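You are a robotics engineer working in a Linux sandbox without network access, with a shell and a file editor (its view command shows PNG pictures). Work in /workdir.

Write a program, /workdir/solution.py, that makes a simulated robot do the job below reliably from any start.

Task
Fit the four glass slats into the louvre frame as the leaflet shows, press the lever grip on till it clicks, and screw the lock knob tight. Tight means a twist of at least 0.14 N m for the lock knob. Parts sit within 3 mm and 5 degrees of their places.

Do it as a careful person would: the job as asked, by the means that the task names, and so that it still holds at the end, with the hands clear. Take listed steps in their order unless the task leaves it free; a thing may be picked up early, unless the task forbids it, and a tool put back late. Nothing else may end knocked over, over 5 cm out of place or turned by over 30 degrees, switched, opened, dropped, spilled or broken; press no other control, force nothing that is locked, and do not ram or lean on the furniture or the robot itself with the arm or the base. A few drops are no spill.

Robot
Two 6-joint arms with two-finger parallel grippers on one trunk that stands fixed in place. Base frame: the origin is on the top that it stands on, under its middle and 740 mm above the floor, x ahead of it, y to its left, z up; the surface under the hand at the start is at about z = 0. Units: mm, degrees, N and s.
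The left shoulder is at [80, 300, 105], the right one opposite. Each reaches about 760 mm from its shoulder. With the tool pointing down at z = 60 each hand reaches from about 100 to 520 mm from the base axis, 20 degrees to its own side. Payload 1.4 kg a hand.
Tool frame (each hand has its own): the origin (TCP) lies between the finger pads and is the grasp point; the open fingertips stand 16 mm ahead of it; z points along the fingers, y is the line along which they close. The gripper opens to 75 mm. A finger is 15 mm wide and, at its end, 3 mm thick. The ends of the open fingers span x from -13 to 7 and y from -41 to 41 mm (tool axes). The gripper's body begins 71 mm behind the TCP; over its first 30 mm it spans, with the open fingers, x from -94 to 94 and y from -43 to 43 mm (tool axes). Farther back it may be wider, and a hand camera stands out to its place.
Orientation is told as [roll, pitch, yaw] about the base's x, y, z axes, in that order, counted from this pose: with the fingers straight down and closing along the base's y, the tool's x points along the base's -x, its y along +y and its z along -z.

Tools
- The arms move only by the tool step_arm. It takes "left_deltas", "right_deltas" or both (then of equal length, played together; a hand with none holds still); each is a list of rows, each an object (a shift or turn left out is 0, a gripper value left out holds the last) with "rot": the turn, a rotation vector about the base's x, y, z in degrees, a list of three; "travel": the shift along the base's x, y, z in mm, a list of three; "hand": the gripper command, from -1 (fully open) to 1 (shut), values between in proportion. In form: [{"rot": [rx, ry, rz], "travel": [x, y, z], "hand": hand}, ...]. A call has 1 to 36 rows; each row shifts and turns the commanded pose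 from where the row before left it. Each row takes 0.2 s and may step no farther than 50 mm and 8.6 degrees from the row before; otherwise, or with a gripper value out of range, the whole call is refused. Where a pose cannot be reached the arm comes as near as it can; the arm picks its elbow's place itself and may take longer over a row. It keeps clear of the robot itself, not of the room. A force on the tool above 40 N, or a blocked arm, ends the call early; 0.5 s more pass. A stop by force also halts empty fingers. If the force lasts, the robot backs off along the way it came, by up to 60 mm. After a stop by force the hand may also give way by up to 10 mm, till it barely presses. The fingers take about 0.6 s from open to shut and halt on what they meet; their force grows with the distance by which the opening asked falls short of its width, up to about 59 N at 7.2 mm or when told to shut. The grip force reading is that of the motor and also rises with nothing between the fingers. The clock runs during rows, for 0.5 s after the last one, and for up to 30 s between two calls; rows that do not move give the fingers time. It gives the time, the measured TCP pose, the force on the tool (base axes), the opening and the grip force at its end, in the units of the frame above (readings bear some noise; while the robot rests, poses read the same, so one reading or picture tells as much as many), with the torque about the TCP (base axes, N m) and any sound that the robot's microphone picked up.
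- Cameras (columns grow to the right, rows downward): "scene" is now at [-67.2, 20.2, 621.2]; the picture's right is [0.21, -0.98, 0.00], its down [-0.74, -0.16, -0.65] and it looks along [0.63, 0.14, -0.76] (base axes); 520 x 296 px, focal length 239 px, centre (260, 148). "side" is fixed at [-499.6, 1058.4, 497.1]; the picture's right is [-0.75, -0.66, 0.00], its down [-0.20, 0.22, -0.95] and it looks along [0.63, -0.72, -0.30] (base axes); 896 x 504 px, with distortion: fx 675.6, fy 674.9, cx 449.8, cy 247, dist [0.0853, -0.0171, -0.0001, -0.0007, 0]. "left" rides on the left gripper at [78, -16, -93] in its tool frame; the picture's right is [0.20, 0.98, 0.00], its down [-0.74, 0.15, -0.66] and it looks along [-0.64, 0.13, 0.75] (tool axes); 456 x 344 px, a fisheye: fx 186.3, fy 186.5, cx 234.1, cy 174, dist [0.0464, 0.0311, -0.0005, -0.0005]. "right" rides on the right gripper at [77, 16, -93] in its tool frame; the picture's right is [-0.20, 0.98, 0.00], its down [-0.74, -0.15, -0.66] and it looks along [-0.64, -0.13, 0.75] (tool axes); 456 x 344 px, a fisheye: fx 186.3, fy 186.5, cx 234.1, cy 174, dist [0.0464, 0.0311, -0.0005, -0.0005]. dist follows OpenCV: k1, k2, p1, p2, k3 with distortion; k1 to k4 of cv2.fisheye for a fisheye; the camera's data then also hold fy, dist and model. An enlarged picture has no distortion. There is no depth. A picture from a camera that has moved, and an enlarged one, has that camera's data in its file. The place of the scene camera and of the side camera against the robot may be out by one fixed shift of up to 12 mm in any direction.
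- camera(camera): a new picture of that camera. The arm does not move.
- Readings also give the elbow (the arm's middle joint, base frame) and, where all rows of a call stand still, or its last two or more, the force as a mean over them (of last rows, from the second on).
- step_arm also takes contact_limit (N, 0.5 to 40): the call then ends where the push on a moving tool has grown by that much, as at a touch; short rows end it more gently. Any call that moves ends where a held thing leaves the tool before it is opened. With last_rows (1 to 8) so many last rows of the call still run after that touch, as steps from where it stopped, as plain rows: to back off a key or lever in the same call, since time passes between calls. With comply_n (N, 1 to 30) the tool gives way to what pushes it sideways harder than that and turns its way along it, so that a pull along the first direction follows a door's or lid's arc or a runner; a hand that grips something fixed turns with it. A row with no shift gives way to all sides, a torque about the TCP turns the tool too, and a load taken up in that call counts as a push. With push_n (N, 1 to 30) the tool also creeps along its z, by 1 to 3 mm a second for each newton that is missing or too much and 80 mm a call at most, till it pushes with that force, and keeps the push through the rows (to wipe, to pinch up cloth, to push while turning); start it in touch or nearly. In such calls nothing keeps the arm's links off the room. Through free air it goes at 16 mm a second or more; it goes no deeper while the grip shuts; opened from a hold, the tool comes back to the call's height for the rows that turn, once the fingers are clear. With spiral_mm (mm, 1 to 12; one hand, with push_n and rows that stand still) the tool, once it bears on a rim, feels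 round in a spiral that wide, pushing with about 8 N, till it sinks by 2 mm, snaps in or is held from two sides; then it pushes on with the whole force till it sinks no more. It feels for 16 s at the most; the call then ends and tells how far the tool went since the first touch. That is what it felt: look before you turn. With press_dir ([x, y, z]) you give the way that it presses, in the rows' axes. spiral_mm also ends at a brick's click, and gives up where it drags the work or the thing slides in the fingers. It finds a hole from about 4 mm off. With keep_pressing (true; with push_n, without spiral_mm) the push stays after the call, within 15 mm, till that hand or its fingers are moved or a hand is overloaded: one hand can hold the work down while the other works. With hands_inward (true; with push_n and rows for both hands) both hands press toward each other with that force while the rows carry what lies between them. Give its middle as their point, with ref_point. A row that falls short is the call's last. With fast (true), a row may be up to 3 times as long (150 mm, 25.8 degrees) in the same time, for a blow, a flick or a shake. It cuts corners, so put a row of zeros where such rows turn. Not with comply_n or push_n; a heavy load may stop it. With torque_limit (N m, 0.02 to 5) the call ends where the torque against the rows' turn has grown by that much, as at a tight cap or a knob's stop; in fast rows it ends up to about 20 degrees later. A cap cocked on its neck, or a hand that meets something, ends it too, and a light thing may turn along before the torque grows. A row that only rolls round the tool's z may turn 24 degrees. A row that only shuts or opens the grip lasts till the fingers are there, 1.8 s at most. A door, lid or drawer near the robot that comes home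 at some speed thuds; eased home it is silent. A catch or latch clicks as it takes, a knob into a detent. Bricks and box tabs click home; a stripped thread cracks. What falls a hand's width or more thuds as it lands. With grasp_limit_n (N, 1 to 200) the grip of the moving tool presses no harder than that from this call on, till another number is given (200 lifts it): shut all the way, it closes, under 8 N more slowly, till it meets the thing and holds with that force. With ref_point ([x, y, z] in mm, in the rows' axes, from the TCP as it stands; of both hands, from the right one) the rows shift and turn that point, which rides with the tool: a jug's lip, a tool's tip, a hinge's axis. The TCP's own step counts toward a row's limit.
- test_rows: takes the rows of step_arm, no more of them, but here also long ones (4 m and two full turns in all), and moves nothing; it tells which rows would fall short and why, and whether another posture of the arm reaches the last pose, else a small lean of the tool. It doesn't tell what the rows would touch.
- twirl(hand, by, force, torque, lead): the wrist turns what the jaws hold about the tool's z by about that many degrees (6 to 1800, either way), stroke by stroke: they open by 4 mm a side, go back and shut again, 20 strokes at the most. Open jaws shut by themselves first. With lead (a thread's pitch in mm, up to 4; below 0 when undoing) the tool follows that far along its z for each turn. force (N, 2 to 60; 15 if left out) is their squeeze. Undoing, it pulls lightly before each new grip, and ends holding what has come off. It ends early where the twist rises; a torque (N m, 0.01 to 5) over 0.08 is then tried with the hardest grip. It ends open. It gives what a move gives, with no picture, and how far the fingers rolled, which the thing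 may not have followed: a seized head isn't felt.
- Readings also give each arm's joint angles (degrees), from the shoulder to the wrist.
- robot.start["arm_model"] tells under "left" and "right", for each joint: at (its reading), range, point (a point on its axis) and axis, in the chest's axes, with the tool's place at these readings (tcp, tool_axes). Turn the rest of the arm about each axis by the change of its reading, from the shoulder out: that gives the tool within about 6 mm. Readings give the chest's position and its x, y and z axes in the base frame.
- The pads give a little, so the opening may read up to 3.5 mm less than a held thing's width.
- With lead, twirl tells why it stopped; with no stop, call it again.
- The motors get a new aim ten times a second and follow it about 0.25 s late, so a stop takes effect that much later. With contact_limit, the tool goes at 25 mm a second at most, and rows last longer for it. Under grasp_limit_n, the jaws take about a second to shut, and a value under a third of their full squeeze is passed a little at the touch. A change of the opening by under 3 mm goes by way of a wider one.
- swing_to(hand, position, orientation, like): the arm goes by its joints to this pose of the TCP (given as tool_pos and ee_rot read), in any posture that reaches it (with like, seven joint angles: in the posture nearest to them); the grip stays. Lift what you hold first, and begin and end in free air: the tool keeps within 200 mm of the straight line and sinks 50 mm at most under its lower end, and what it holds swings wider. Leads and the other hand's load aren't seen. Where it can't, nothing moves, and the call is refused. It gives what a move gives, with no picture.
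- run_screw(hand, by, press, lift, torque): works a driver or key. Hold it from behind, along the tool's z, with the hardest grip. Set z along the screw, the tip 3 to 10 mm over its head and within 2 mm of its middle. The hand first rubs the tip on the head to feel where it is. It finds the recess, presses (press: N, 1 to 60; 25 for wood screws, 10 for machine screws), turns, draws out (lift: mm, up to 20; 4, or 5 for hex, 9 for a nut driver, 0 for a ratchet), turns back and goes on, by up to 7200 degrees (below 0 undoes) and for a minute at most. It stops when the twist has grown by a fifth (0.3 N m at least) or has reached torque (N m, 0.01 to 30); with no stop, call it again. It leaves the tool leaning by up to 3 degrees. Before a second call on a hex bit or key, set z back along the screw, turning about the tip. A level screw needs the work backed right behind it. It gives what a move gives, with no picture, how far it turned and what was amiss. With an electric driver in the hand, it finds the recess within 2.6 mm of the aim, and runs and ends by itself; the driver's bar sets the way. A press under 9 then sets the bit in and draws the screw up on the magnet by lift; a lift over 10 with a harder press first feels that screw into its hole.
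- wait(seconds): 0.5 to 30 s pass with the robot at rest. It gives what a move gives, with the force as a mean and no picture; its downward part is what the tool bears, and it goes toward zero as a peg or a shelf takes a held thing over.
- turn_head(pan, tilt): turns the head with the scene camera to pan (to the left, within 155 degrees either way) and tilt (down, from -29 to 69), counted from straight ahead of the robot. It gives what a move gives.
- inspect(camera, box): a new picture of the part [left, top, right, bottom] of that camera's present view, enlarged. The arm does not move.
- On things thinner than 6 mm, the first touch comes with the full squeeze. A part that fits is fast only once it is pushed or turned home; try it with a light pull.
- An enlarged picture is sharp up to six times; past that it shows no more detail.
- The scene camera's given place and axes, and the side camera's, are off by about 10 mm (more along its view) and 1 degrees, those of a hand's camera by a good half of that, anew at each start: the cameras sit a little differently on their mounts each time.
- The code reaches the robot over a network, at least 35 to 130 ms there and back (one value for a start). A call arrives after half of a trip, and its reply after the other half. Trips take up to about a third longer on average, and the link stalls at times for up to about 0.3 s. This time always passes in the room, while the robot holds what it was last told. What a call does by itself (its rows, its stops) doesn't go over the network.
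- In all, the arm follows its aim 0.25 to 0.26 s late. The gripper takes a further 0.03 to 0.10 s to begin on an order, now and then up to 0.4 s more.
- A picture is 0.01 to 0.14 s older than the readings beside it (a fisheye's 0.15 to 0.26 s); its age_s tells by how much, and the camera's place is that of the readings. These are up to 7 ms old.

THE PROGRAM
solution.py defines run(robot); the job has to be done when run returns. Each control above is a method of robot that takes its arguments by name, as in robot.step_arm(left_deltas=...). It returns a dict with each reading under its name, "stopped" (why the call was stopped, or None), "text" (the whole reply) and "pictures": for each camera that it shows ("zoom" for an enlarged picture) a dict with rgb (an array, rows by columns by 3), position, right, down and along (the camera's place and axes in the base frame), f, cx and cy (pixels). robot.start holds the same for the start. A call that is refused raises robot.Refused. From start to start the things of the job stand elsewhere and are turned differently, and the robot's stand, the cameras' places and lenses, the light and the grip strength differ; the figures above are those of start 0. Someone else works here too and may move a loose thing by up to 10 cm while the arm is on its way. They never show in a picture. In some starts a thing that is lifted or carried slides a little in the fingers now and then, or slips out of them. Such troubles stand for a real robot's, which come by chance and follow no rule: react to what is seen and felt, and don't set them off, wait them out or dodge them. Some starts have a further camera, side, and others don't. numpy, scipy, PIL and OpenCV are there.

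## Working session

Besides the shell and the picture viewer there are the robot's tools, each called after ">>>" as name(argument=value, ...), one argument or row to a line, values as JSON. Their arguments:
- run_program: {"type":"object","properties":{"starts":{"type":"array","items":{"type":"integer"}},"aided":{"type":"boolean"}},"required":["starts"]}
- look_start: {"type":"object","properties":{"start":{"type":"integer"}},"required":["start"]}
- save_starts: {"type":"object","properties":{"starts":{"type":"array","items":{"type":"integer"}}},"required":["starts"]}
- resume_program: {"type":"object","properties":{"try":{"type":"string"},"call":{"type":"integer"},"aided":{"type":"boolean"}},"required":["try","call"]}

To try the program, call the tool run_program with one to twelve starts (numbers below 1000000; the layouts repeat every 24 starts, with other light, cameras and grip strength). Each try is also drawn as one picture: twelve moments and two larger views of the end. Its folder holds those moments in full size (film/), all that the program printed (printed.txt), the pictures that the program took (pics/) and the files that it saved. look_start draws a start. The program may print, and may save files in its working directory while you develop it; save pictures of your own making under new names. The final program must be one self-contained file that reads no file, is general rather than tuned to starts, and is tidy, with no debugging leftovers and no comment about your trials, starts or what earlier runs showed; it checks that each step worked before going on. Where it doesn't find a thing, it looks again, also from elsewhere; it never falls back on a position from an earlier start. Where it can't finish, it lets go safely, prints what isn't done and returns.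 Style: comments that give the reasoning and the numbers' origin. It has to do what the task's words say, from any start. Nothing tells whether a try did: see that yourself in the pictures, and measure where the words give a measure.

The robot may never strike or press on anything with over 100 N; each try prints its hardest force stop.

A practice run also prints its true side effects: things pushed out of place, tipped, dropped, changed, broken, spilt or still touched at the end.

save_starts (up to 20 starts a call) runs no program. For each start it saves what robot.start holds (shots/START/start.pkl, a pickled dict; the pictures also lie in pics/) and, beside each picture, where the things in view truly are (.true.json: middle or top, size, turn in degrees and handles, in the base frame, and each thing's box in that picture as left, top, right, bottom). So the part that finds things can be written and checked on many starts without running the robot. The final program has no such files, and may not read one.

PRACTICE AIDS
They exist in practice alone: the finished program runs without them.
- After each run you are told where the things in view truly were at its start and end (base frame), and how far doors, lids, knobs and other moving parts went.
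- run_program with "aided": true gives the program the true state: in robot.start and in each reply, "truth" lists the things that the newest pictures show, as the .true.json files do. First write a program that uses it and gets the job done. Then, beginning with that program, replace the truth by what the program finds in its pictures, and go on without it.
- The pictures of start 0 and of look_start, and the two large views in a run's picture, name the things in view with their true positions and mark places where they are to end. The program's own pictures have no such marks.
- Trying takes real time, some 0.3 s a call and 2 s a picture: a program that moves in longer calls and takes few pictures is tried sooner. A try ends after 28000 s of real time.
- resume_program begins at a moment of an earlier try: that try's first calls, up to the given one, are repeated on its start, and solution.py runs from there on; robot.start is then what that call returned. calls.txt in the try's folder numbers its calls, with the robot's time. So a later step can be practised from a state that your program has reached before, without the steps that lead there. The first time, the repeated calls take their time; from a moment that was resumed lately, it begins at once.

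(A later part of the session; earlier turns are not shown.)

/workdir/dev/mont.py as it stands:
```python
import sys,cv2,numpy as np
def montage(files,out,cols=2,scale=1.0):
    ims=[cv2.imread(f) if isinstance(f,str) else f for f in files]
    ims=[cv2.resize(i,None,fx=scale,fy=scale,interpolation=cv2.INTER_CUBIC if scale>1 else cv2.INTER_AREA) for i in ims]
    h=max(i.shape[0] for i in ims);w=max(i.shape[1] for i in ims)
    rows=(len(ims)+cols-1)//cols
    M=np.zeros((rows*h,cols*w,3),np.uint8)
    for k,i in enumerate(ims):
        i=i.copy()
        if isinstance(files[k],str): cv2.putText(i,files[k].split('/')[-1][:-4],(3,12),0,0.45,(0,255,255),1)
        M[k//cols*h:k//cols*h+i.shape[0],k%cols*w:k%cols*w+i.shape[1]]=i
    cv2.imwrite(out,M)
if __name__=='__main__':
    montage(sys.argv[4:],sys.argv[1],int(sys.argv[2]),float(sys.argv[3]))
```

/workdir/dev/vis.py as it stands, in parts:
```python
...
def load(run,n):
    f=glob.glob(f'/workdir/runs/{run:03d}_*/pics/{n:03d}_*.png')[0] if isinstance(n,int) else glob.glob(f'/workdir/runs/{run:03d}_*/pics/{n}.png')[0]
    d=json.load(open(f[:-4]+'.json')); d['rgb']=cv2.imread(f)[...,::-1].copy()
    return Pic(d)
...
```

View /tmp/a.png

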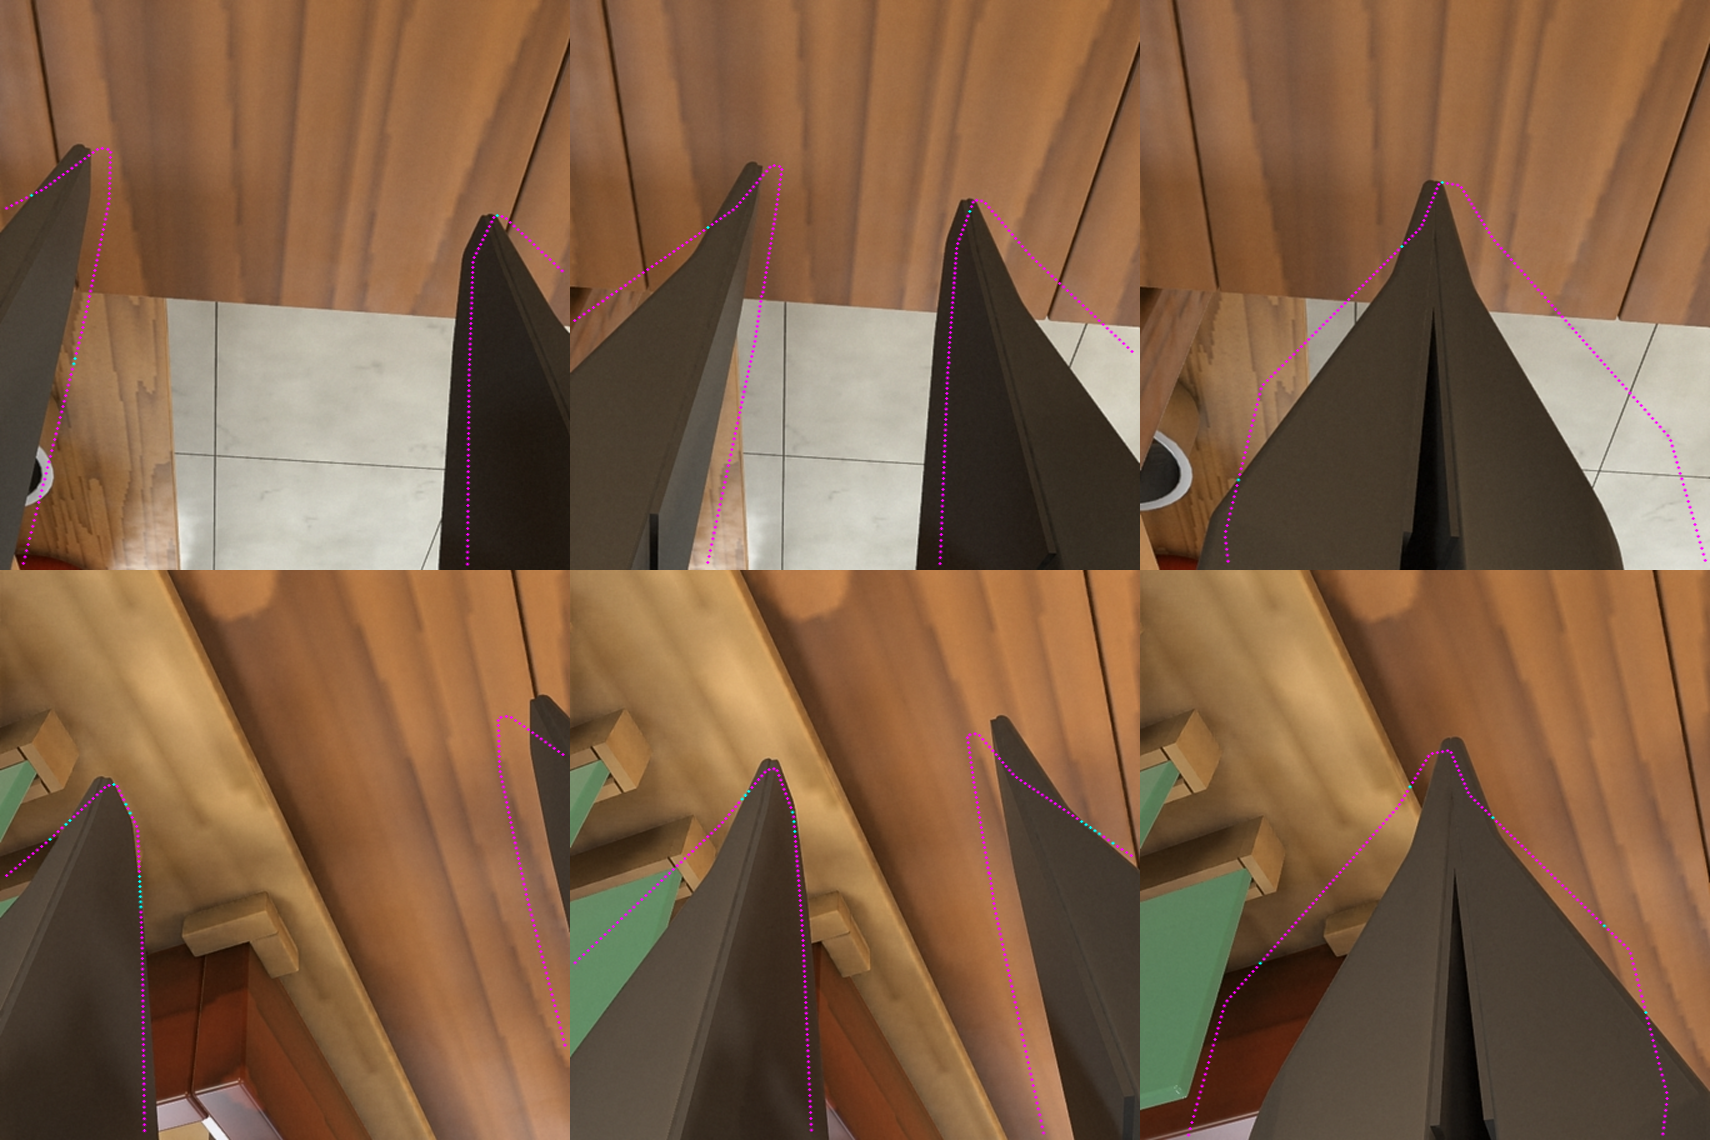

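```bash
cd /workdir && ls -R src dev | head -50 && cat src/10_geometry.py src/20_shapes.py
```

```text
dev:
exp1.py
exp2.py
exp3.py
fingersets.pkl
fitmodel.py
kin.py
lib.py
mont.py
vis.py

src:
10_geometry.py
20_shapes.py
30_vision.py
"""Assemble the louvre vent: four glass slats, the lever grip and the lock knob.

The arms' readings are some millimetres and degrees off, so every fine move is
steered by the hand camera. Each thing is modelled as a few convex solids whose
outlines are fitted to the edges in a picture. The frame's outline tells where
the camera is, the fingers' where the tool is, and a part's how it lies or is
held. Units: mm, degrees, N.

Unless said otherwise, poses are in "frame axes": the origin lies on the table
under the middle of the louvre frame, x runs along the slats away from the lever,
y to the left of that and z up.
"""
import itertools

import cv2
import numpy as np
from scipy.ndimage import gaussian_filter1d
from scipy.optimize import least_squares
from scipy.spatial import ConvexHull
from scipy.spatial.transform import Rotation


class Trouble(Exception):
    """A step did not work out; the text says what was seen or felt."""


# ---------------------------------------------------------------- geometry

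X, Y, Z = np.eye(3)
DOWN = np.diag([-1.0, 1.0, -1.0])  # the tool's axes at roll = pitch = yaw = 0
norm = np.linalg.norm


def unit(v):
    return v / (norm(v, axis=-1, keepdims=True) + 1e-12)


def rot(vector):
    return Rotation.from_rotvec(np.array(vector, float), degrees=True).as_matrix()


def rotvec(R):
    return Rotation.from_matrix(R).as_rotvec(degrees=True)


def angle(a, b):
    return np.degrees(np.arccos(np.clip(unit(a) @ unit(b), -1, 1)))


def pose(R=np.eye(3), p=(0, 0, 0)):
    T = np.eye(4)
    T[:3, :3], T[:3, 3] = R, p
    return T


def shift(p):
    return pose(p=p)


def turn(vector, about=np.zeros(3)):
    R = rot(vector)
    return pose(R, about - R @ about)


def inv(T):
    return pose(T[:3, :3].T, -T[:3, :3].T @ T[:3, 3])


def apply(T, points):
    return np.asarray(points, float) @ T[:3, :3].T + T[:3, 3]


def nudge(T, step):
    """T shifted by step[:3] and turned by step[3:], in its own axes."""
    return T @ pose(rot(step[3:]), step[:3])


def step_between(A, B):
    D = inv(A) @ B
    return np.r_[D[:3, 3], rotvec(D[:3, :3])]


def least_turn(a, b):
    """The rotation vector that takes direction a to direction b."""
    return unit(np.cross(a, b)) * angle(a, b)


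def line(A, B, mm=25.0, degrees=6.0):
    """Poses from A (left out) to B that start and end gently, in steps no longer than given."""
    travel, spin = B[:3, 3] - A[:3, 3], rotvec(B[:3, :3] @ A[:3, :3].T)
    count = int(np.pi / 2 * max(norm(travel) / mm, norm(spin) / degrees)) + 1
    parts = (1 - np.cos(np.pi * np.arange(1, count + 1) / count)) / 2
    return [pose(rot(spin * t) @ A[:3, :3], A[:3, 3] + travel * t) for t in parts]


def tool_pose(p, lean=0.0, yaw=0.0):
    """The tool at p, its fingers leaning from straight down toward the heading yaw."""
    return pose(rot(Z * yaw) @ rot(-Y * lean) @ DOWN, p)


def spread(mm, degrees):
    """Standard deviations of the six steps of nudge()."""
    return np.r_[np.broadcast_to(mm, 3), np.broadcast_to(degrees, 3)].astype(float)


class Solid:
    """A convex body: its face planes, and its edges with the two faces that meet at each."""

    def __init__(self, material, planes, edges, faces):
        self.material, self.planes, self.edges, self.faces = material, planes, edges, faces

    def moved(self, T):
        return Solid(self.material, self.planes @ inv(T), apply(T, self.edges), self.faces)

    def distance(self, points):
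        """How far the points lie outside; less than the truth beside edges."""
        return (points @ self.planes[:, :3].T + self.planes[:, 3]).max(-1)

    def silhouette(self, eye):
        facing = self.planes @ np.r_[eye, 1] > 0
        return self.edges[facing[self.faces[:, 0]] != facing[self.faces[:, 1]]]

    def hit(self, eye, rays):
        """How far each ray goes till it enters; infinite where it misses."""
        slope = self.planes[:, :3] @ rays.T + 1e-12
        reach = -(self.planes @ np.r_[eye, 1])[:, None] / slope
        enter = np.where(slope < 0, reach, -np.inf).max(0)
        leave = np.where(slope > 0, reach, np.inf).min(0)
        return np.where((enter < leave) & (enter > 0), enter, np.inf)


def convex(material, corners):
    hull = ConvexHull(corners)
    planes, face = np.unique(hull.equations.round(6) + 0.0, axis=0, return_inverse=True)
    edges, faces = [], []
    for a, others in enumerate(hull.neighbors):
        for k, b in enumerate(others):
            if face[a] < face[b]:
                edges.append(hull.points[np.delete(hull.simplices[a], k)])
                faces.append((face[a], face[b]))
    return Solid(material, planes, np.array(edges), np.array(faces))


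def block(material, xs, ys, zs):
    return convex(material, list(itertools.product(xs, ys, zs)))


def lathe(material, profile, at=(0, 0), sides=32):
    """A round body about a vertical axis, from (radius, z) pairs."""
    ring = np.arange(sides) * 2 * np.pi / sides
    return convex(material, [(at[0] + r * np.cos(a), at[1] + r * np.sin(a), z)
                             for r, z in profile for a in ring])


def moved(solids, T):
    return [solid.moved(T) for solid in solids]


def first_hit(solids, eye, rays):
    """For each ray the index of the solid that it meets first (-1: none), and how far off."""
    reach = np.array([solid.hit(eye, rays) for solid in solids])
    nearest = reach.min(0)
    return np.where(np.isfinite(nearest), reach.argmin(0), -1), nearest


# ---------------------------------------------------------------- shapes
# The kit's dimensions, measured by triangulation in enlarged pictures (to about 0.3 mm).

BOARD_TOP = 12.0
BOARD_X, BOARD_Y = (-150, 190), (-410, 310)
SLOTS = (133.5, 44.5, -44.5, -133.5)  # y of the channel pairs, in the leaflet's order
RACK = (-250.0, -293.0, -336.0, -379.0)  # y of the grooves in which the slats wait
CHANNEL_TOP, CHANNEL_FLOOR = 105.5, 21.0
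SLAT_HALF = np.array([95.0, 2.5, 50.0])
PIN_FOOT, PIN_LENGTH = np.array([-101.1, 0.0, 100.0]), 24.0
STUD_FOOT, STUD_LENGTH = np.array([-113.2, -89.0, 85.0]), 12.0


def both_sides(low, high):
    return (low, high), (-high, -low)


def frame_solids():
    solids = [block("board", BOARD_X, BOARD_Y, (0, BOARD_TOP))]
    solids += [block("red", xs, (-195.7, 195.7), (12, 81)) for xs in both_sides(104.3, 121.8)]
    solids += [block("red", (-104.3, 104.3), ys, (12, 81)) for ys in both_sides(180.8, 195.7)]
    solids += [block("metal", xs, (-180.8, 180.8), (42, 79.5)) for xs in both_sides(100, 104.3)]
    solids += [block("metal", xs, (y - 6.1, y + 6.1), (17.5, CHANNEL_TOP))
               for xs in both_sides(83, 100.5) for y in SLOTS]
    solids += [lathe("metal", [(9, 96), (9, 100)], PIN_FOOT, 24),
               lathe("metal", [(4, 100), (4, 122), (2.9, 124)], PIN_FOOT, 16),
               lathe("metal", [(9, 82), (9, 85)], STUD_FOOT, 24),
               lathe("metal", [(3, 85), (3, 96), (2, 97)], STUD_FOOT, 16)]
    return solids


def board_fittings():
    """Corner blocks, rack and lever stem: they hide edges, but have too little contrast to be fitted."""
    solids = [block("vague", (-106, 106), (y - 11, y + 11), (12, 34)) for y in RACK]
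    solids += [block("vague", xs, ys, (12, 25))
               for xs in both_sides(95, 136) for ys in both_sides(168, 210)]
    solids += [block("vague", (-106, -96), (-8, 8), (40, 96))]
    return solids


FRAME, FITTINGS = frame_solids(), board_fittings()
TABLE = block("table", (-260, 230), (-470, 520), (-10, 0))
SLAT = [block("glass", *np.c_[-SLAT_HALF, SLAT_HALF])]

# Grip and knob have their origin in the mouth of their hole, and z toward their top.
GRIP = [lathe("black", [(10, 0), (10, 36), (7, 40)])]
KNOB = [lathe("brass", [(7, 0), (7, 6)]), lathe("brass", [(13.6, 6), (13.6, 18)])]

# A finger in sections from its tip back, fitted to its outline at several openings:
# z, rear x, front x, then y (from the pad outward) of the inner face, the outer face at
# the rear and the outer face at the front.
FINGER = np.array([[16, -9, 3, 0, 2, 2],
                   [-5, -22, 8, 0, 4, 6],
                   [-45, -50, 14, 2.5, 8, 24],
                   [-62, -60, 14, 2.5, 20, 24]], float)


def finger_solids(side, sections=FINGER):
    rings = [[(rear, side * inner, z), (front, side * inner, z),
              (rear, side * out_rear, z), (front, side * out_front, z)]
             for z, rear, front, inner, out_rear, out_front in sections]
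    return [convex("finger", a + b) for a, b in zip(rings, rings[1:])]


FINGERS = {side: finger_solids(side) for side in (-1, 1)}
PALM = block("finger", (-94, 14), (-46, 46), (-101, -62))


def fingers(width):
    return [s.moved(shift(Y * side * width / 2)) for side in (-1, 1) for s in FINGERS[side]]
```

```bash
cd /workdir && cat src/30_vision.py dev/lib.py dev/kin.py dev/exp3.py
```

```text
# ---------------------------------------------------------------- fitting outlines to pictures

def tint(rgb):
    """Red against green, green against purple, and (at a low weight) brightness.

    They are logarithms, so that their step across an edge is the same in any light.
    """
    r, g, b = np.moveaxis(np.log(np.asarray(rgb, np.float32) + 10), -1, 0)
    return np.stack([r - g, r + b - 2 * g, 0.4 * g], -1)


# Typical colours in the pictures. What isn't listed mirrors its surroundings or is unknown.
TINTS = {name: tint(rgb) for name, rgb in {
    "red": (110, 48, 32), "board": (195, 155, 92), "table": (165, 110, 66),
    "glass": (100, 160, 115), "black": (52, 51, 50), "finger": (62, 55, 48)}.items()}
NEUTRAL = tint((170, 145, 110))


class View:
    """One picture with its lens. `at` is the camera's pose in the axes that a fit works in."""

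    def __init__(self, picture):
        self.rgb = np.asarray(picture["rgb"], np.float32)
        self.size = np.array(self.rgb.shape[1::-1])
        self.f = np.array([picture["f"], picture.get("fy", picture["f"])])
        self.centre = np.array([picture["cx"], picture["cy"]]) - 0.5  # as an array index
        self.fisheye = np.r_[1, picture["dist"]] if picture.get("model") == "fisheye" else None
        axes = np.c_[picture["right"], picture["down"], picture["along"]]
        self.told = pose(Rotation.from_matrix(axes).as_matrix(), picture["position"])
        self.at = np.eye(4)

    def bend(self, theta):
        return theta * np.polyval(self.fisheye[::-1], theta * theta)

    def project(self, points):
        """Pixels of points that are given in the camera's axes."""
        if self.fisheye is None:
            return points[..., :2] / np.maximum(points[..., 2:], 1e-3) * self.f + self.centre
        theta = np.arctan2(norm(points[..., :2], axis=-1), points[..., 2])
        return unit(points[..., :2]) * self.bend(theta)[..., None] * self.f + self.centre

    def rays(self, pixels):
        flat = (pixels - self.centre) / self.f
        radius = norm(flat, axis=-1, keepdims=True)
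        if self.fisheye is None:
            theta = np.arctan(radius)
        else:
            table = np.linspace(0, 1.6, 400)
            theta = np.interp(radius, self.bend(table), table)
        return np.concatenate([unit(flat) * np.sin(theta), np.cos(theta)], -1)

    def shows(self, pixels, border=2):
        inside = ((pixels >= border) & (pixels <= self.size - 1 - border)).all(-1)
        if self.fisheye is not None:  # its round picture ends 65 degrees off the axis
            rim = self.bend(np.radians(64.5)) * self.f[0]
            inside &= norm(pixels - self.centre, axis=-1) < rim - border
        return inside

    def profiles(self, pixels, normals, offsets):
        """Colours along each normal, as a mean of three neighbouring lines."""
        grid = pixels[:, None] + offsets[:, None] * normals[:, None]
        beside = (normals[:, ::-1] * [1, -1])[:, None]
        lines = [cv2.remap(self.rgb, (grid + k * beside).astype(np.float32), None, cv2.INTER_CUBIC,
                           borderMode=cv2.BORDER_REPLICATE) for k in (-1, 0, 1)]
        return np.clip(np.mean(lines, 0), 0, 255), self.shows(grid)


class Outline:
    """Points on the visible outline of a body at pose T, with the colour step to expect at each."""

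    def __init__(self, view, body, T, others, spacing):
        self.view = view
        to_camera = inv(view.at) @ T
        eye = inv(to_camera)[:3, 3]
        points, along, owner = [], [], []
        for index, solid in enumerate(body):
            for a, b in solid.silhouette(eye):
                sweep = np.radians(angle(a - eye, b - eye))
                count = int(sweep * view.f[0] / spacing + 0.7)
                part = (np.arange(count) + 0.5) / max(count, 1)  # even steps in the picture
                near, far = np.sin(part * sweep) * norm(a - eye), np.sin((1 - part) * sweep) * norm(b - eye)
                points += list(a + (near / (near + far))[:, None] * (b - a))
                along += [unit(b - a)] * count
                owner += [index] * count
        points, along = np.reshape(points, (-1, 3)), np.reshape(along, (-1, 3))
        pixels = view.project(apply(to_camera, points))
        keep = view.shows(pixels, 3)
        points, along, pixels, owner = points[keep], along[keep], pixels[keep], np.array(owner, int)[keep]
        normals = unit(view.project(apply(to_camera, points + 0.1 * along)) - pixels)[:, ::-1] * [1, -1]

        # What lies just to either side tells whether a point is hidden, and what it stands against.
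        solids = body + moved(others, inv(T))
        names = np.array([solid.material for solid in solids] + ["room"])
        ahead, behind = (first_hit(solids, eye, view.rays(pixels + k * normals) @ to_camera[:3, :3])[0]
                         for k in (0.7, -0.7))
        normals[ahead == owner] *= -1
        inner, outer = names[owner], names[np.where(ahead == owner, behind, ahead)]
        keep = ((ahead == owner) != (behind == owner)) & (inner != outer) & (outer != "vague")
        keep &= first_hit(solids, eye, unit(points - eye))[1] > norm(points - eye, axis=1) - 1
        keep &= ~((inner == "black") & (outer == "finger"))
        self.points, self.pixels, self.normals = points[keep], pixels[keep], normals[keep]
        self.steps = np.reshape([self.colour_step(a, b) for a, b in zip(inner[keep], outer[keep])], (-1, 3))

        # How many pixels each point goes along its normal for each step of nudge().
        self.slopes = np.stack([((view.project(apply(nudge(to_camera, step), self.points)) - self.pixels)
                                 * self.normals).sum(1) / 0.01 for step in 0.01 * np.eye(6)], 1)

    @staticmethod
    def colour_step(inner, outer):
        """The direction of the step in tint from outer to inner; zero where any step will do."""
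        if "brass" in (inner, outer) or {inner, outer} <= {"metal", "board", "table", "room"} and inner == "metal":
            return np.zeros(3)
        return unit(TINTS.get(inner, NEUTRAL) - TINTS.get(outer, NEUTRAL))

    def likeness(self, inner, outer):
        """0 to 1: how much a pair of colours looks like the edge that is expected."""
        step = tint(inner) - tint(outer)
        size = np.where(self.steps.any(1)[:, None], (step * self.steps[:, None]).sum(-1), 0.6 * norm(step, axis=-1))
        return np.tanh(np.maximum(size - 0.03, 0) / 0.25)  # 0.03 is the pictures' grain

    def likeness_along(self, reach):
        colours, shown = self.view.profiles(self.pixels, self.normals, np.arange(-reach - 1.0, reach + 2))
        return np.where(shown[:, 1:-1], self.likeness(colours[:, :-2], colours[:, 2:]), 0.1)

    def nearest_edges(self, reach):
        """Each point's offset to the sharpest fitting edge close by, and its likeness."""
        offsets = np.arange(-reach - 2, reach + 2.1, 0.5)
        colours, _ = self.view.profiles(self.pixels, self.normals, offsets)
        slope = norm(colours[:, 4:-2] - colours[:, 2:-4], axis=-1)
        before, here, after = slope[:, :-2], slope[:, 1:-1], slope[:, 2:]
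        likeness = self.likeness(colours[:, 1:-7], colours[:, 7:-1]) * ((here >= before) & (here > after))
        places = offsets[4:-4] + 0.25 * (before - after) / np.minimum(before - 2 * here + after, -1e-3)
        best = (likeness * np.sqrt(here) * np.exp(-0.5 * (offsets[4:-4] / reach) ** 2)).argmax(1)
        rows = np.arange(len(best))
        return np.clip(places[rows, best], -reach - 1, reach + 1), likeness[rows, best]


class Fit:
    """The pose T of a body at which its outline lies on the edges in the views.

    guess and sigma (see spread) are what is known beforehand; others are solids that may
    hide it or lie behind it. support is the share of the outline that found its edge,
    and doubt the standard deviation that remains in each step of nudge().
    """

    def __init__(self, views, body, guess, sigma, others=(), spacing=4):
        self.views, self.body, self.guess, self.sigma = views, body, guess, sigma
        self.others, self.spacing = list(others), spacing
        self.T, self.support, self.count, self.doubt = guess, 0.0, 0, sigma
        for scale in (1.0, 0.3):
            self.search(sigma * scale)
        for reach in (3, 2, 2):
            self.polish(reach)

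    def outlines(self, spacing):
        found = [Outline(view, self.body, self.T, self.others, spacing) for view in self.views]
        return [outline for outline in found if len(outline.points) > 3]

    def search(self, sigma):
        """Try many poses at once, in ever narrower clouds round the best ones."""
        outlines = self.outlines(1.5 * self.spacing)
        if not outlines:
            return
        slopes = np.vstack([o.slopes for o in outlines]).astype(np.float32)
        reach = int(np.clip(3.5 * np.percentile(norm(slopes * sigma, axis=1), 80), 4, 90))
        likeness = np.vstack([o.likeness_along(reach) for o in outlines])
        starts = np.arange(len(slopes)) * likeness.shape[1]
        so_far = step_between(self.guess, self.T)
        random = np.random.default_rng(0)
        middle, cover = np.zeros(6), np.diag(sigma ** 2)
        for _ in range(12):
            blur = 0.3 * np.sqrt(np.median(((slopes @ cover) * slopes).sum(1))) + 0.5
            soft = gaussian_filter1d(likeness, blur, axis=1, mode="nearest") * max(blur, 1.0)
            steps = random.multivariate_normal(middle, cover, 700)
            places = np.clip(steps.astype(np.float32) @ slopes.T + (reach + 0.5), 0, 2 * reach).astype(int)
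            score = soft.ravel()[places + starts].mean(1) - 0.002 * (((steps + so_far) / self.sigma) ** 2).sum(1)
            best = steps[score.argsort()[-40:]]
            cover = 0.25 * cover + 0.75 * (best - middle).T @ (best - middle) / len(best)
            middle = best.mean(0)
        self.T = nudge(self.T, middle)

    def polish(self, reach):
        """Least squares on the nearest edges, with little weight on those that disagree."""
        outlines = self.outlines(self.spacing)
        if not outlines:
            return
        slopes = np.vstack([o.slopes for o in outlines])
        offsets, likeness = np.hstack([o.nearest_edges(reach) for o in outlines])
        so_far, step = step_between(self.guess, self.T), np.zeros(6)
        for _ in range(8):
            # Neighbouring points err alike, so each counts as if it were a whole pixel out.
            weight = likeness / (1 + ((offsets - slopes @ step) / (0.3 * reach)) ** 2)
            knowledge = (slopes.T * weight) @ slopes + np.diag(self.sigma ** -2.0)
            step = np.linalg.solve(knowledge, (slopes.T * weight) @ offsets - so_far / self.sigma ** 2)
        self.T = nudge(self.T, step)
        agree = (abs(offsets - slopes @ step) < 1.2) & (likeness > 0.15)
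        self.support, self.count = agree.mean(), agree.sum()
        self.doubt = np.sqrt(np.diag(np.linalg.inv(knowledge)))


import glob,json,pickle,sys,time,os
os.environ.setdefault('OMP_NUM_THREADS','1');os.environ.setdefault('OPENBLAS_NUM_THREADS','1')
for _f in sorted(glob.glob('/workdir/src/[1-8]*.py')): exec(compile(open(_f).read(),_f,'exec'))
from mont import montage
np.set_printoptions(precision=2,suppress=True,linewidth=220)
def loadpic(f):
    d=json.load(open(f[:-4]+'.json')); d['rgb']=cv2.imread(f)[...,::-1].copy(); return d
def overlay(view,items,scale=2,text=''):
    im=cv2.resize(np.ascontiguousarray(view.rgb[...,::-1]).astype(np.uint8),None,fx=scale,fy=scale,interpolation=cv2.INTER_CUBIC)
    for body,T,others in items:
        o=Outline(view,body,T,list(others),4)
        if len(o.points)<1: continue
        off,lk=o.nearest_edges(2)
        for p,ok in zip(o.pixels,(abs(off)<1.2)&(lk>.15)):
            cv2.circle(im,tuple(np.round(((p+.5)*scale-.5)*16).astype(int)),14,(255,255,0) if ok else (255,0,255),-1,cv2.LINE_AA,4)
    cv2.putText(im,text,(3,14),0,0.5,(0,255,255),1)
    return im
def rpy(a): return Rotation.from_euler('xyz',a,degrees=True).as_matrix()@DOWN
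import numpy as np
from scipy.spatial.transform import Rotation
import cv2

DOWN = np.diag([-1.0, 1.0, -1.0])

def rot(v):
    return cv2.Rodrigues(np.radians(np.asarray(v, float)))[0]
def rotvec(R):
    return np.degrees(Rotation.from_matrix(R).as_rotvec())
def pose(R=None, p=(0, 0, 0)):
    T = np.eye(4)
    if R is not None: T[:3, :3] = R
    T[:3, 3] = p
    return T
def inv(T):
    return pose(T[:3, :3].T, -T[:3, :3].T @ T[:3, 3])
def apply(T, P):
    return np.asarray(P, float) @ T[:3, :3].T + T[:3, 3]
def rpy(a):
    return Rotation.from_euler('xyz', a, degrees=True).as_matrix() @ DOWN
def to_rpy(R):
    return Rotation.from_matrix(R @ DOWN).as_euler('xyz', degrees=True)

class Chain:
    USED = [0, 1, 3, 4, 5, 6]
    def __init__(self, model, chest):
        u = self.USED
        self.at = np.array(model['at'])[u]
        self.lo, self.hi = np.array(model['range'])[u].T
        self.point = np.array(model['point'])[u] + chest
        ax = np.array(model['axis'])[u]
        self.axis = ax / np.linalg.norm(ax, axis=1)[:, None]
        R = Rotation.from_matrix(np.array(model['tool_axes']).T).as_matrix()
        self.home = pose(R, np.array(model['tcp']) + chest)
    def fk(self, q):
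        T = np.eye(4); P = []; A = []
        for p, a, d in zip(self.point, self.axis, q - self.at):
            P.append(apply(T, p)); A.append(T[:3, :3] @ a)
            R = rot(a * d)
            T = T @ pose(R, p - R @ p)
        return T @ self.home, np.array(P), np.array(A)
    def ik(self, goal, q):
        q = np.array(q, float)
        for _ in range(60):
            T, P, A = self.fk(q)
            e = np.r_[goal[:3, 3] - T[:3, 3], 200 * np.radians(rotvec(goal[:3, :3] @ T[:3, :3].T))]
            if np.linalg.norm(e) < 0.05: return q
            J = np.c_[np.cross(A, T[:3, 3] - P), 200 * A].T
            d = np.degrees(np.linalg.solve(J.T @ J + 25 * np.eye(6), J.T @ e))
            q += d * min(1, 20 / np.abs(d).max())
        return None
    def seed(self, goal):
        w = goal[:3, 3] - 185 * goal[:3, 2] - self.point[0]
        a = np.degrees(np.arctan2(w[1], w[0])) * self.axis[0][2]
        return np.array([a, 25, 80, 60, 90, a * 0.8])
    def margin(self, q):
        return -99 if q is None else np.minimum(q - self.lo, self.hi - q).min()
import pickle
class A:
    def __init__(s,robot,h):
        s.robot=robot;s.h=h;s.c=Chain(robot.start['arm_model'][h],np.array(robot.start['chest position']));s.take(robot.start);s.cmd=s.T.copy()
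    def take(s,r):
        s.r=r;s.T=pose(rpy(r[s.h+'_ee_rot']),r[s.h+'_tool_pos']);s.qr=np.array(r[s.h+'_joint angles'])[Chain.USED];s.q=s.c.ik(s.T,s.qr)
    def play(s,Ts,**k):
        rows=[]
        for T in Ts:
            rows.append({'travel':(T[:3,3]-s.cmd[:3,3]).tolist(),'rot':rotvec(T[:3,:3]@s.cmd[:3,:3].T).tolist()});s.cmd=T
        for i in range(0,len(rows),36):
            s.take(s.robot.step_arm(**{s.h+'_deltas':rows[i:i+36]},**k))
            if s.r['stopped'] or 'reach' in s.r['text']: print('!!',s.r['stopped'],[l for l in s.r['text'].split('\n') if 'reach' in l])
    def go(s,G):
        v=rotvec(G[:3,:3]@s.cmd[:3,:3].T);d=G[:3,3]-s.cmd[:3,3];n=int(max(np.linalg.norm(v)/5,np.linalg.norm(d)/25))+2
        s.play([pose(rot(v*t)@s.cmd[:3,:3],s.cmd[:3,3]+d*t) for t in (1-np.cos(np.pi*np.arange(1,n+1)/n))/2])
def run(robot):
    rng=np.random.default_rng(0)
    F=np.array([t for t in robot.start['truth'] if t['name']=='louvre frame'][0]['centre'])*[1,1,0]
    L,R=A(robot,'left'),A(robot,'right');log={'F':F,'start':{k:v for k,v in robot.start.items() if k!='pictures'},'obs':[],'fing':[],'dith':[],'scene':[]}
    for a,sg in((L,1),(R,-1)):
        a.go(pose(rpy([0,-20,0]),[*a.T[:2,3],185]))
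        a.go(pose(rpy([0,0,sg*70]),[150,sg*520,140]) if sg>0 else pose(rpy([0,0,-20]),[220,-400,140]))
        for g in(-1,0,1):
            a.take(robot.step_arm(**{a.h+'_deltas':[{'hand':g}]*2}))
            log['fing'].append((a.h,a.r[a.h+'_width'],a.T,robot.inspect(camera=a.h,box=[134,90,334,270])['pictures']['zoom']))
        robot.step_arm(**{a.h+'_deltas':[{'hand':.3}]})
    robot.turn_head(pan=14,tilt=52)
    log['scene'].append(robot.camera(camera='scene')['pictures']['scene'])
    log['scene'].append(robot.inspect(camera='scene',box=[130,74,390,222])['pictures']['zoom'])
    for a,n in((L,14),(R,8)):
        home=a.cmd.copy();a.go(pose(rpy([0,-20,0]),[*(a.T[:2,3]+[100,0]),190]));k=0
        while k<n:
            y=rng.uniform(-200,200) if a is L else rng.uniform(-380,-40)
            G=pose(rpy([rng.uniform(-8,8),rng.uniform(-35,-5),rng.uniform(-30,30)-y*.15]),F+[rng.uniform(-110,0),y,rng.uniform(170,210)])
            if a.c.margin(a.c.ik(G,a.q))<8: continue
            k+=1;q0=a.q;a.go(G);a.take(robot.wait(seconds=.5))
            log['obs'].append((a.h,a.qr,a.T,q0,a.r,robot.camera(camera=a.h)['pictures'][a.h]))
        if a is L:
            a.go(pose(rpy([0,-25,0]),[350,200,200]))
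            for name,amp,n,hold in(('plain',0,1,1),('a',1,12,1),('b',1,8,2),('c',2,16,1),('d',1.5,30,1),('e',1.3,16,2)):
                for t in range(6):
                    G=pose(rpy(rng.uniform(-2,2,3)+[0,-25,0]),rng.uniform(-8,8,3)+[350,200,200]);q=a.c.ik(G,a.q)
                    Ts=[G]
                    for i in range(n): Ts+=[a.c.fk(q+amp*(-1)**i*(1-i/n)*np.array([.5,1,-1,1,1,1]))[0]]*hold
                    a.play(Ts+[G]);log['dith'].append((name,a.q-q,a.T[:3,3]-G[:3,3],rotvec(a.T[:3,:3]@G[:3,:3].T),a.r['left_ft_force']))
            a.go(pose(rpy([0,-20,40]),[250,500,190]));a.go(home)
    pickle.dump(log,open('log.pkl','wb'))
```

View /workdir/start0/pics/000_side.png

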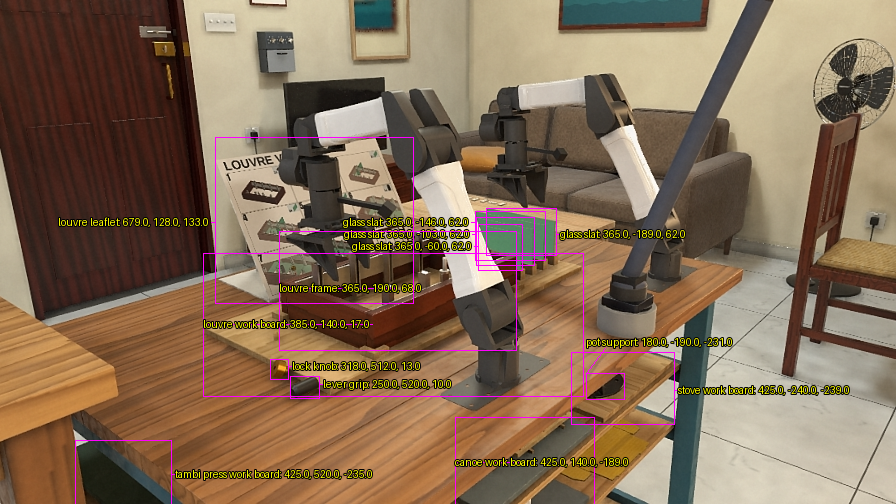

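```bash
cd /workdir/dev && cat /tmp/t3.py 2>/dev/null | head -60; cat > /tmp/f0.py <<'E'
import sys; sys.path.insert(0,'/workdir/dev')
from lib import *
S=pickle.load(open('/workdir/dev/fingersets.pkl','rb'))
print(len(S))
ims=[]
for h,M,vs in S[:2]+S[8:10]:
    print(h,M,[ (w,v['f'],v['centre']) for w,v in vs])
    for w,v in vs:
        ims.append(np.ascontiguousarray(v['rgb'][...,::-1]).astype(np.uint8))
rows=[np.hstack(ims[i:i+3]) for i in range(0,9,3)]
cv2.imwrite('/tmp/a.png',np.vstack(rows))
E
python3 /tmp/f0.py; cat /workdir/dev/mont.py
```

```text
import sys; sys.path.insert(0,'/workdir/dev')
from lib import *
sets=[]
for f in sorted(glob.glob('/workdir/runs/009*/log.pkl')):
    d=pickle.load(open(f,'rb'))
    for h in('left','right'):
        L=[x for x in d['fing'] if x[0]==h];sets.append((h,inv(L[0][2])@View(L[0][3]).told,[(w,View(p)) for w,(_,_,_,p) in zip((75,37.5,0),L)]))
Mn={h:M for h,M,_ in sets}
for r in sorted(glob.glob('/workdir/runs/008*')):
    z=sorted(glob.glob(r+'/pics/*zoom.png'))
    for h,zz in(('left',z[:3]),('right',z[3:6])): sets.append((h,Mn[h],[(w,View(loadpic(p))) for w,p in zip((75,37.5,0),zz)]))
z=sorted(glob.glob('/workdir/runs/007*/pics/*zoom.png'))
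for h,zz in(('left',z[0:12:2]),('right',z[1:12:2])): sets.append((h,Mn[h],[(w,View(loadpic(zz[k]))) for w,k in zip((75,37.5,0),(0,2,5))]))
pickle.dump([(h,M,[(w,v.__dict__) for w,v in L]) for h,M,L in sets],open('/workdir/dev/fingersets.pkl','wb'))
ims=[]
for h,M,L in sets[-2:]:
    for w,v in L:
        v.at=M;ims.append(overlay(v,[(fingers(w),np.eye(4),[])],1.25))
montage(ims,'/tmp/a.png',3)
16
left [[  0.2   -0.74  -0.64  78.13]
 [  0.98   0.16   0.13 -16.22]
 [  0.    -0.66   0.75 -92.92]
 [  0.     0.     0.     1.  ]] [(75, array([360., 360.]), array([227.5, 211.9])), (37.5, array([360., 360.]), array([227.5, 211.9])), (0, array([360., 360.]), array([227.5, 211.9]))]
right [[ -0.2   -0.74  -0.64  77.73]
 [  0.98  -0.15  -0.13  15.89]
 [ -0.    -0.66   0.75 -94.21]
 [  0.     0.     0.     1.  ]] [(75, array([360., 360.]), array([227.5, 211.9])), (37.5, array([360., 360.]), array([227.5, 211.9])), (0, array([360., 360.]), array([227.5, 211.9]))]
left [[  0.2   -0.74  -0.64  77.52]
 [  0.98   0.15   0.13 -16.75]
 [  0.    -0.66   0.75 -93.15]
 [  0.     0.     0.     1.  ]] [(75, array([360., 360.]), array([227.5, 211.9])), (37.5, array([360., 360.]), array([227.5, 211.9])), (0, array([360., 360.]), array([227.5, 211.9]))]
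right [[ -0.2   -0.74  -0.64  77.81]
 [  0.98  -0.16  -0.13  16.05]
 [ -0.    -0.66   0.75 -94.1 ]
 [  0.     0.     0.     1.  ]] [(75, array([360., 360.]), array([227.5, 211.9])), (37.5, array([360., 360.]), array([227.5, 211.9])), (0, array([360., 360.]), array([227.5, 211.9]))]
import sys,cv2,numpy as np
def montage(files,out,cols=2,scale=1.0):
    ims=[cv2.imread(f) if isinstance(f,str) else f for f in files]
    ims=[cv2.resize(i,None,fx=scale,fy=scale,interpolation=cv2.INTER_CUBIC if scale>1 else cv2.INTER_AREA) for i in ims]
    h=max(i.shape[0] for i in ims);w=max(i.shape[1] for i in ims)
    rows=(len(ims)+cols-1)//cols
    M=np.zeros((rows*h,cols*w,3),np.uint8)
    for k,i in enumerate(ims):
        i=i.copy()
        if isinstance(files[k],str): cv2.putText(i,files[k].split('/')[-1][:-4],(3,12),0,0.45,(0,255,255),1)
        M[k//cols*h:k//cols*h+i.shape[0],k%cols*w:k%cols*w+i.shape[1]]=i
    cv2.imwrite(out,M)
if __name__=='__main__':
    montage(sys.argv[4:],sys.argv[1],int(sys.argv[2]),float(sys.argv[3]))
```

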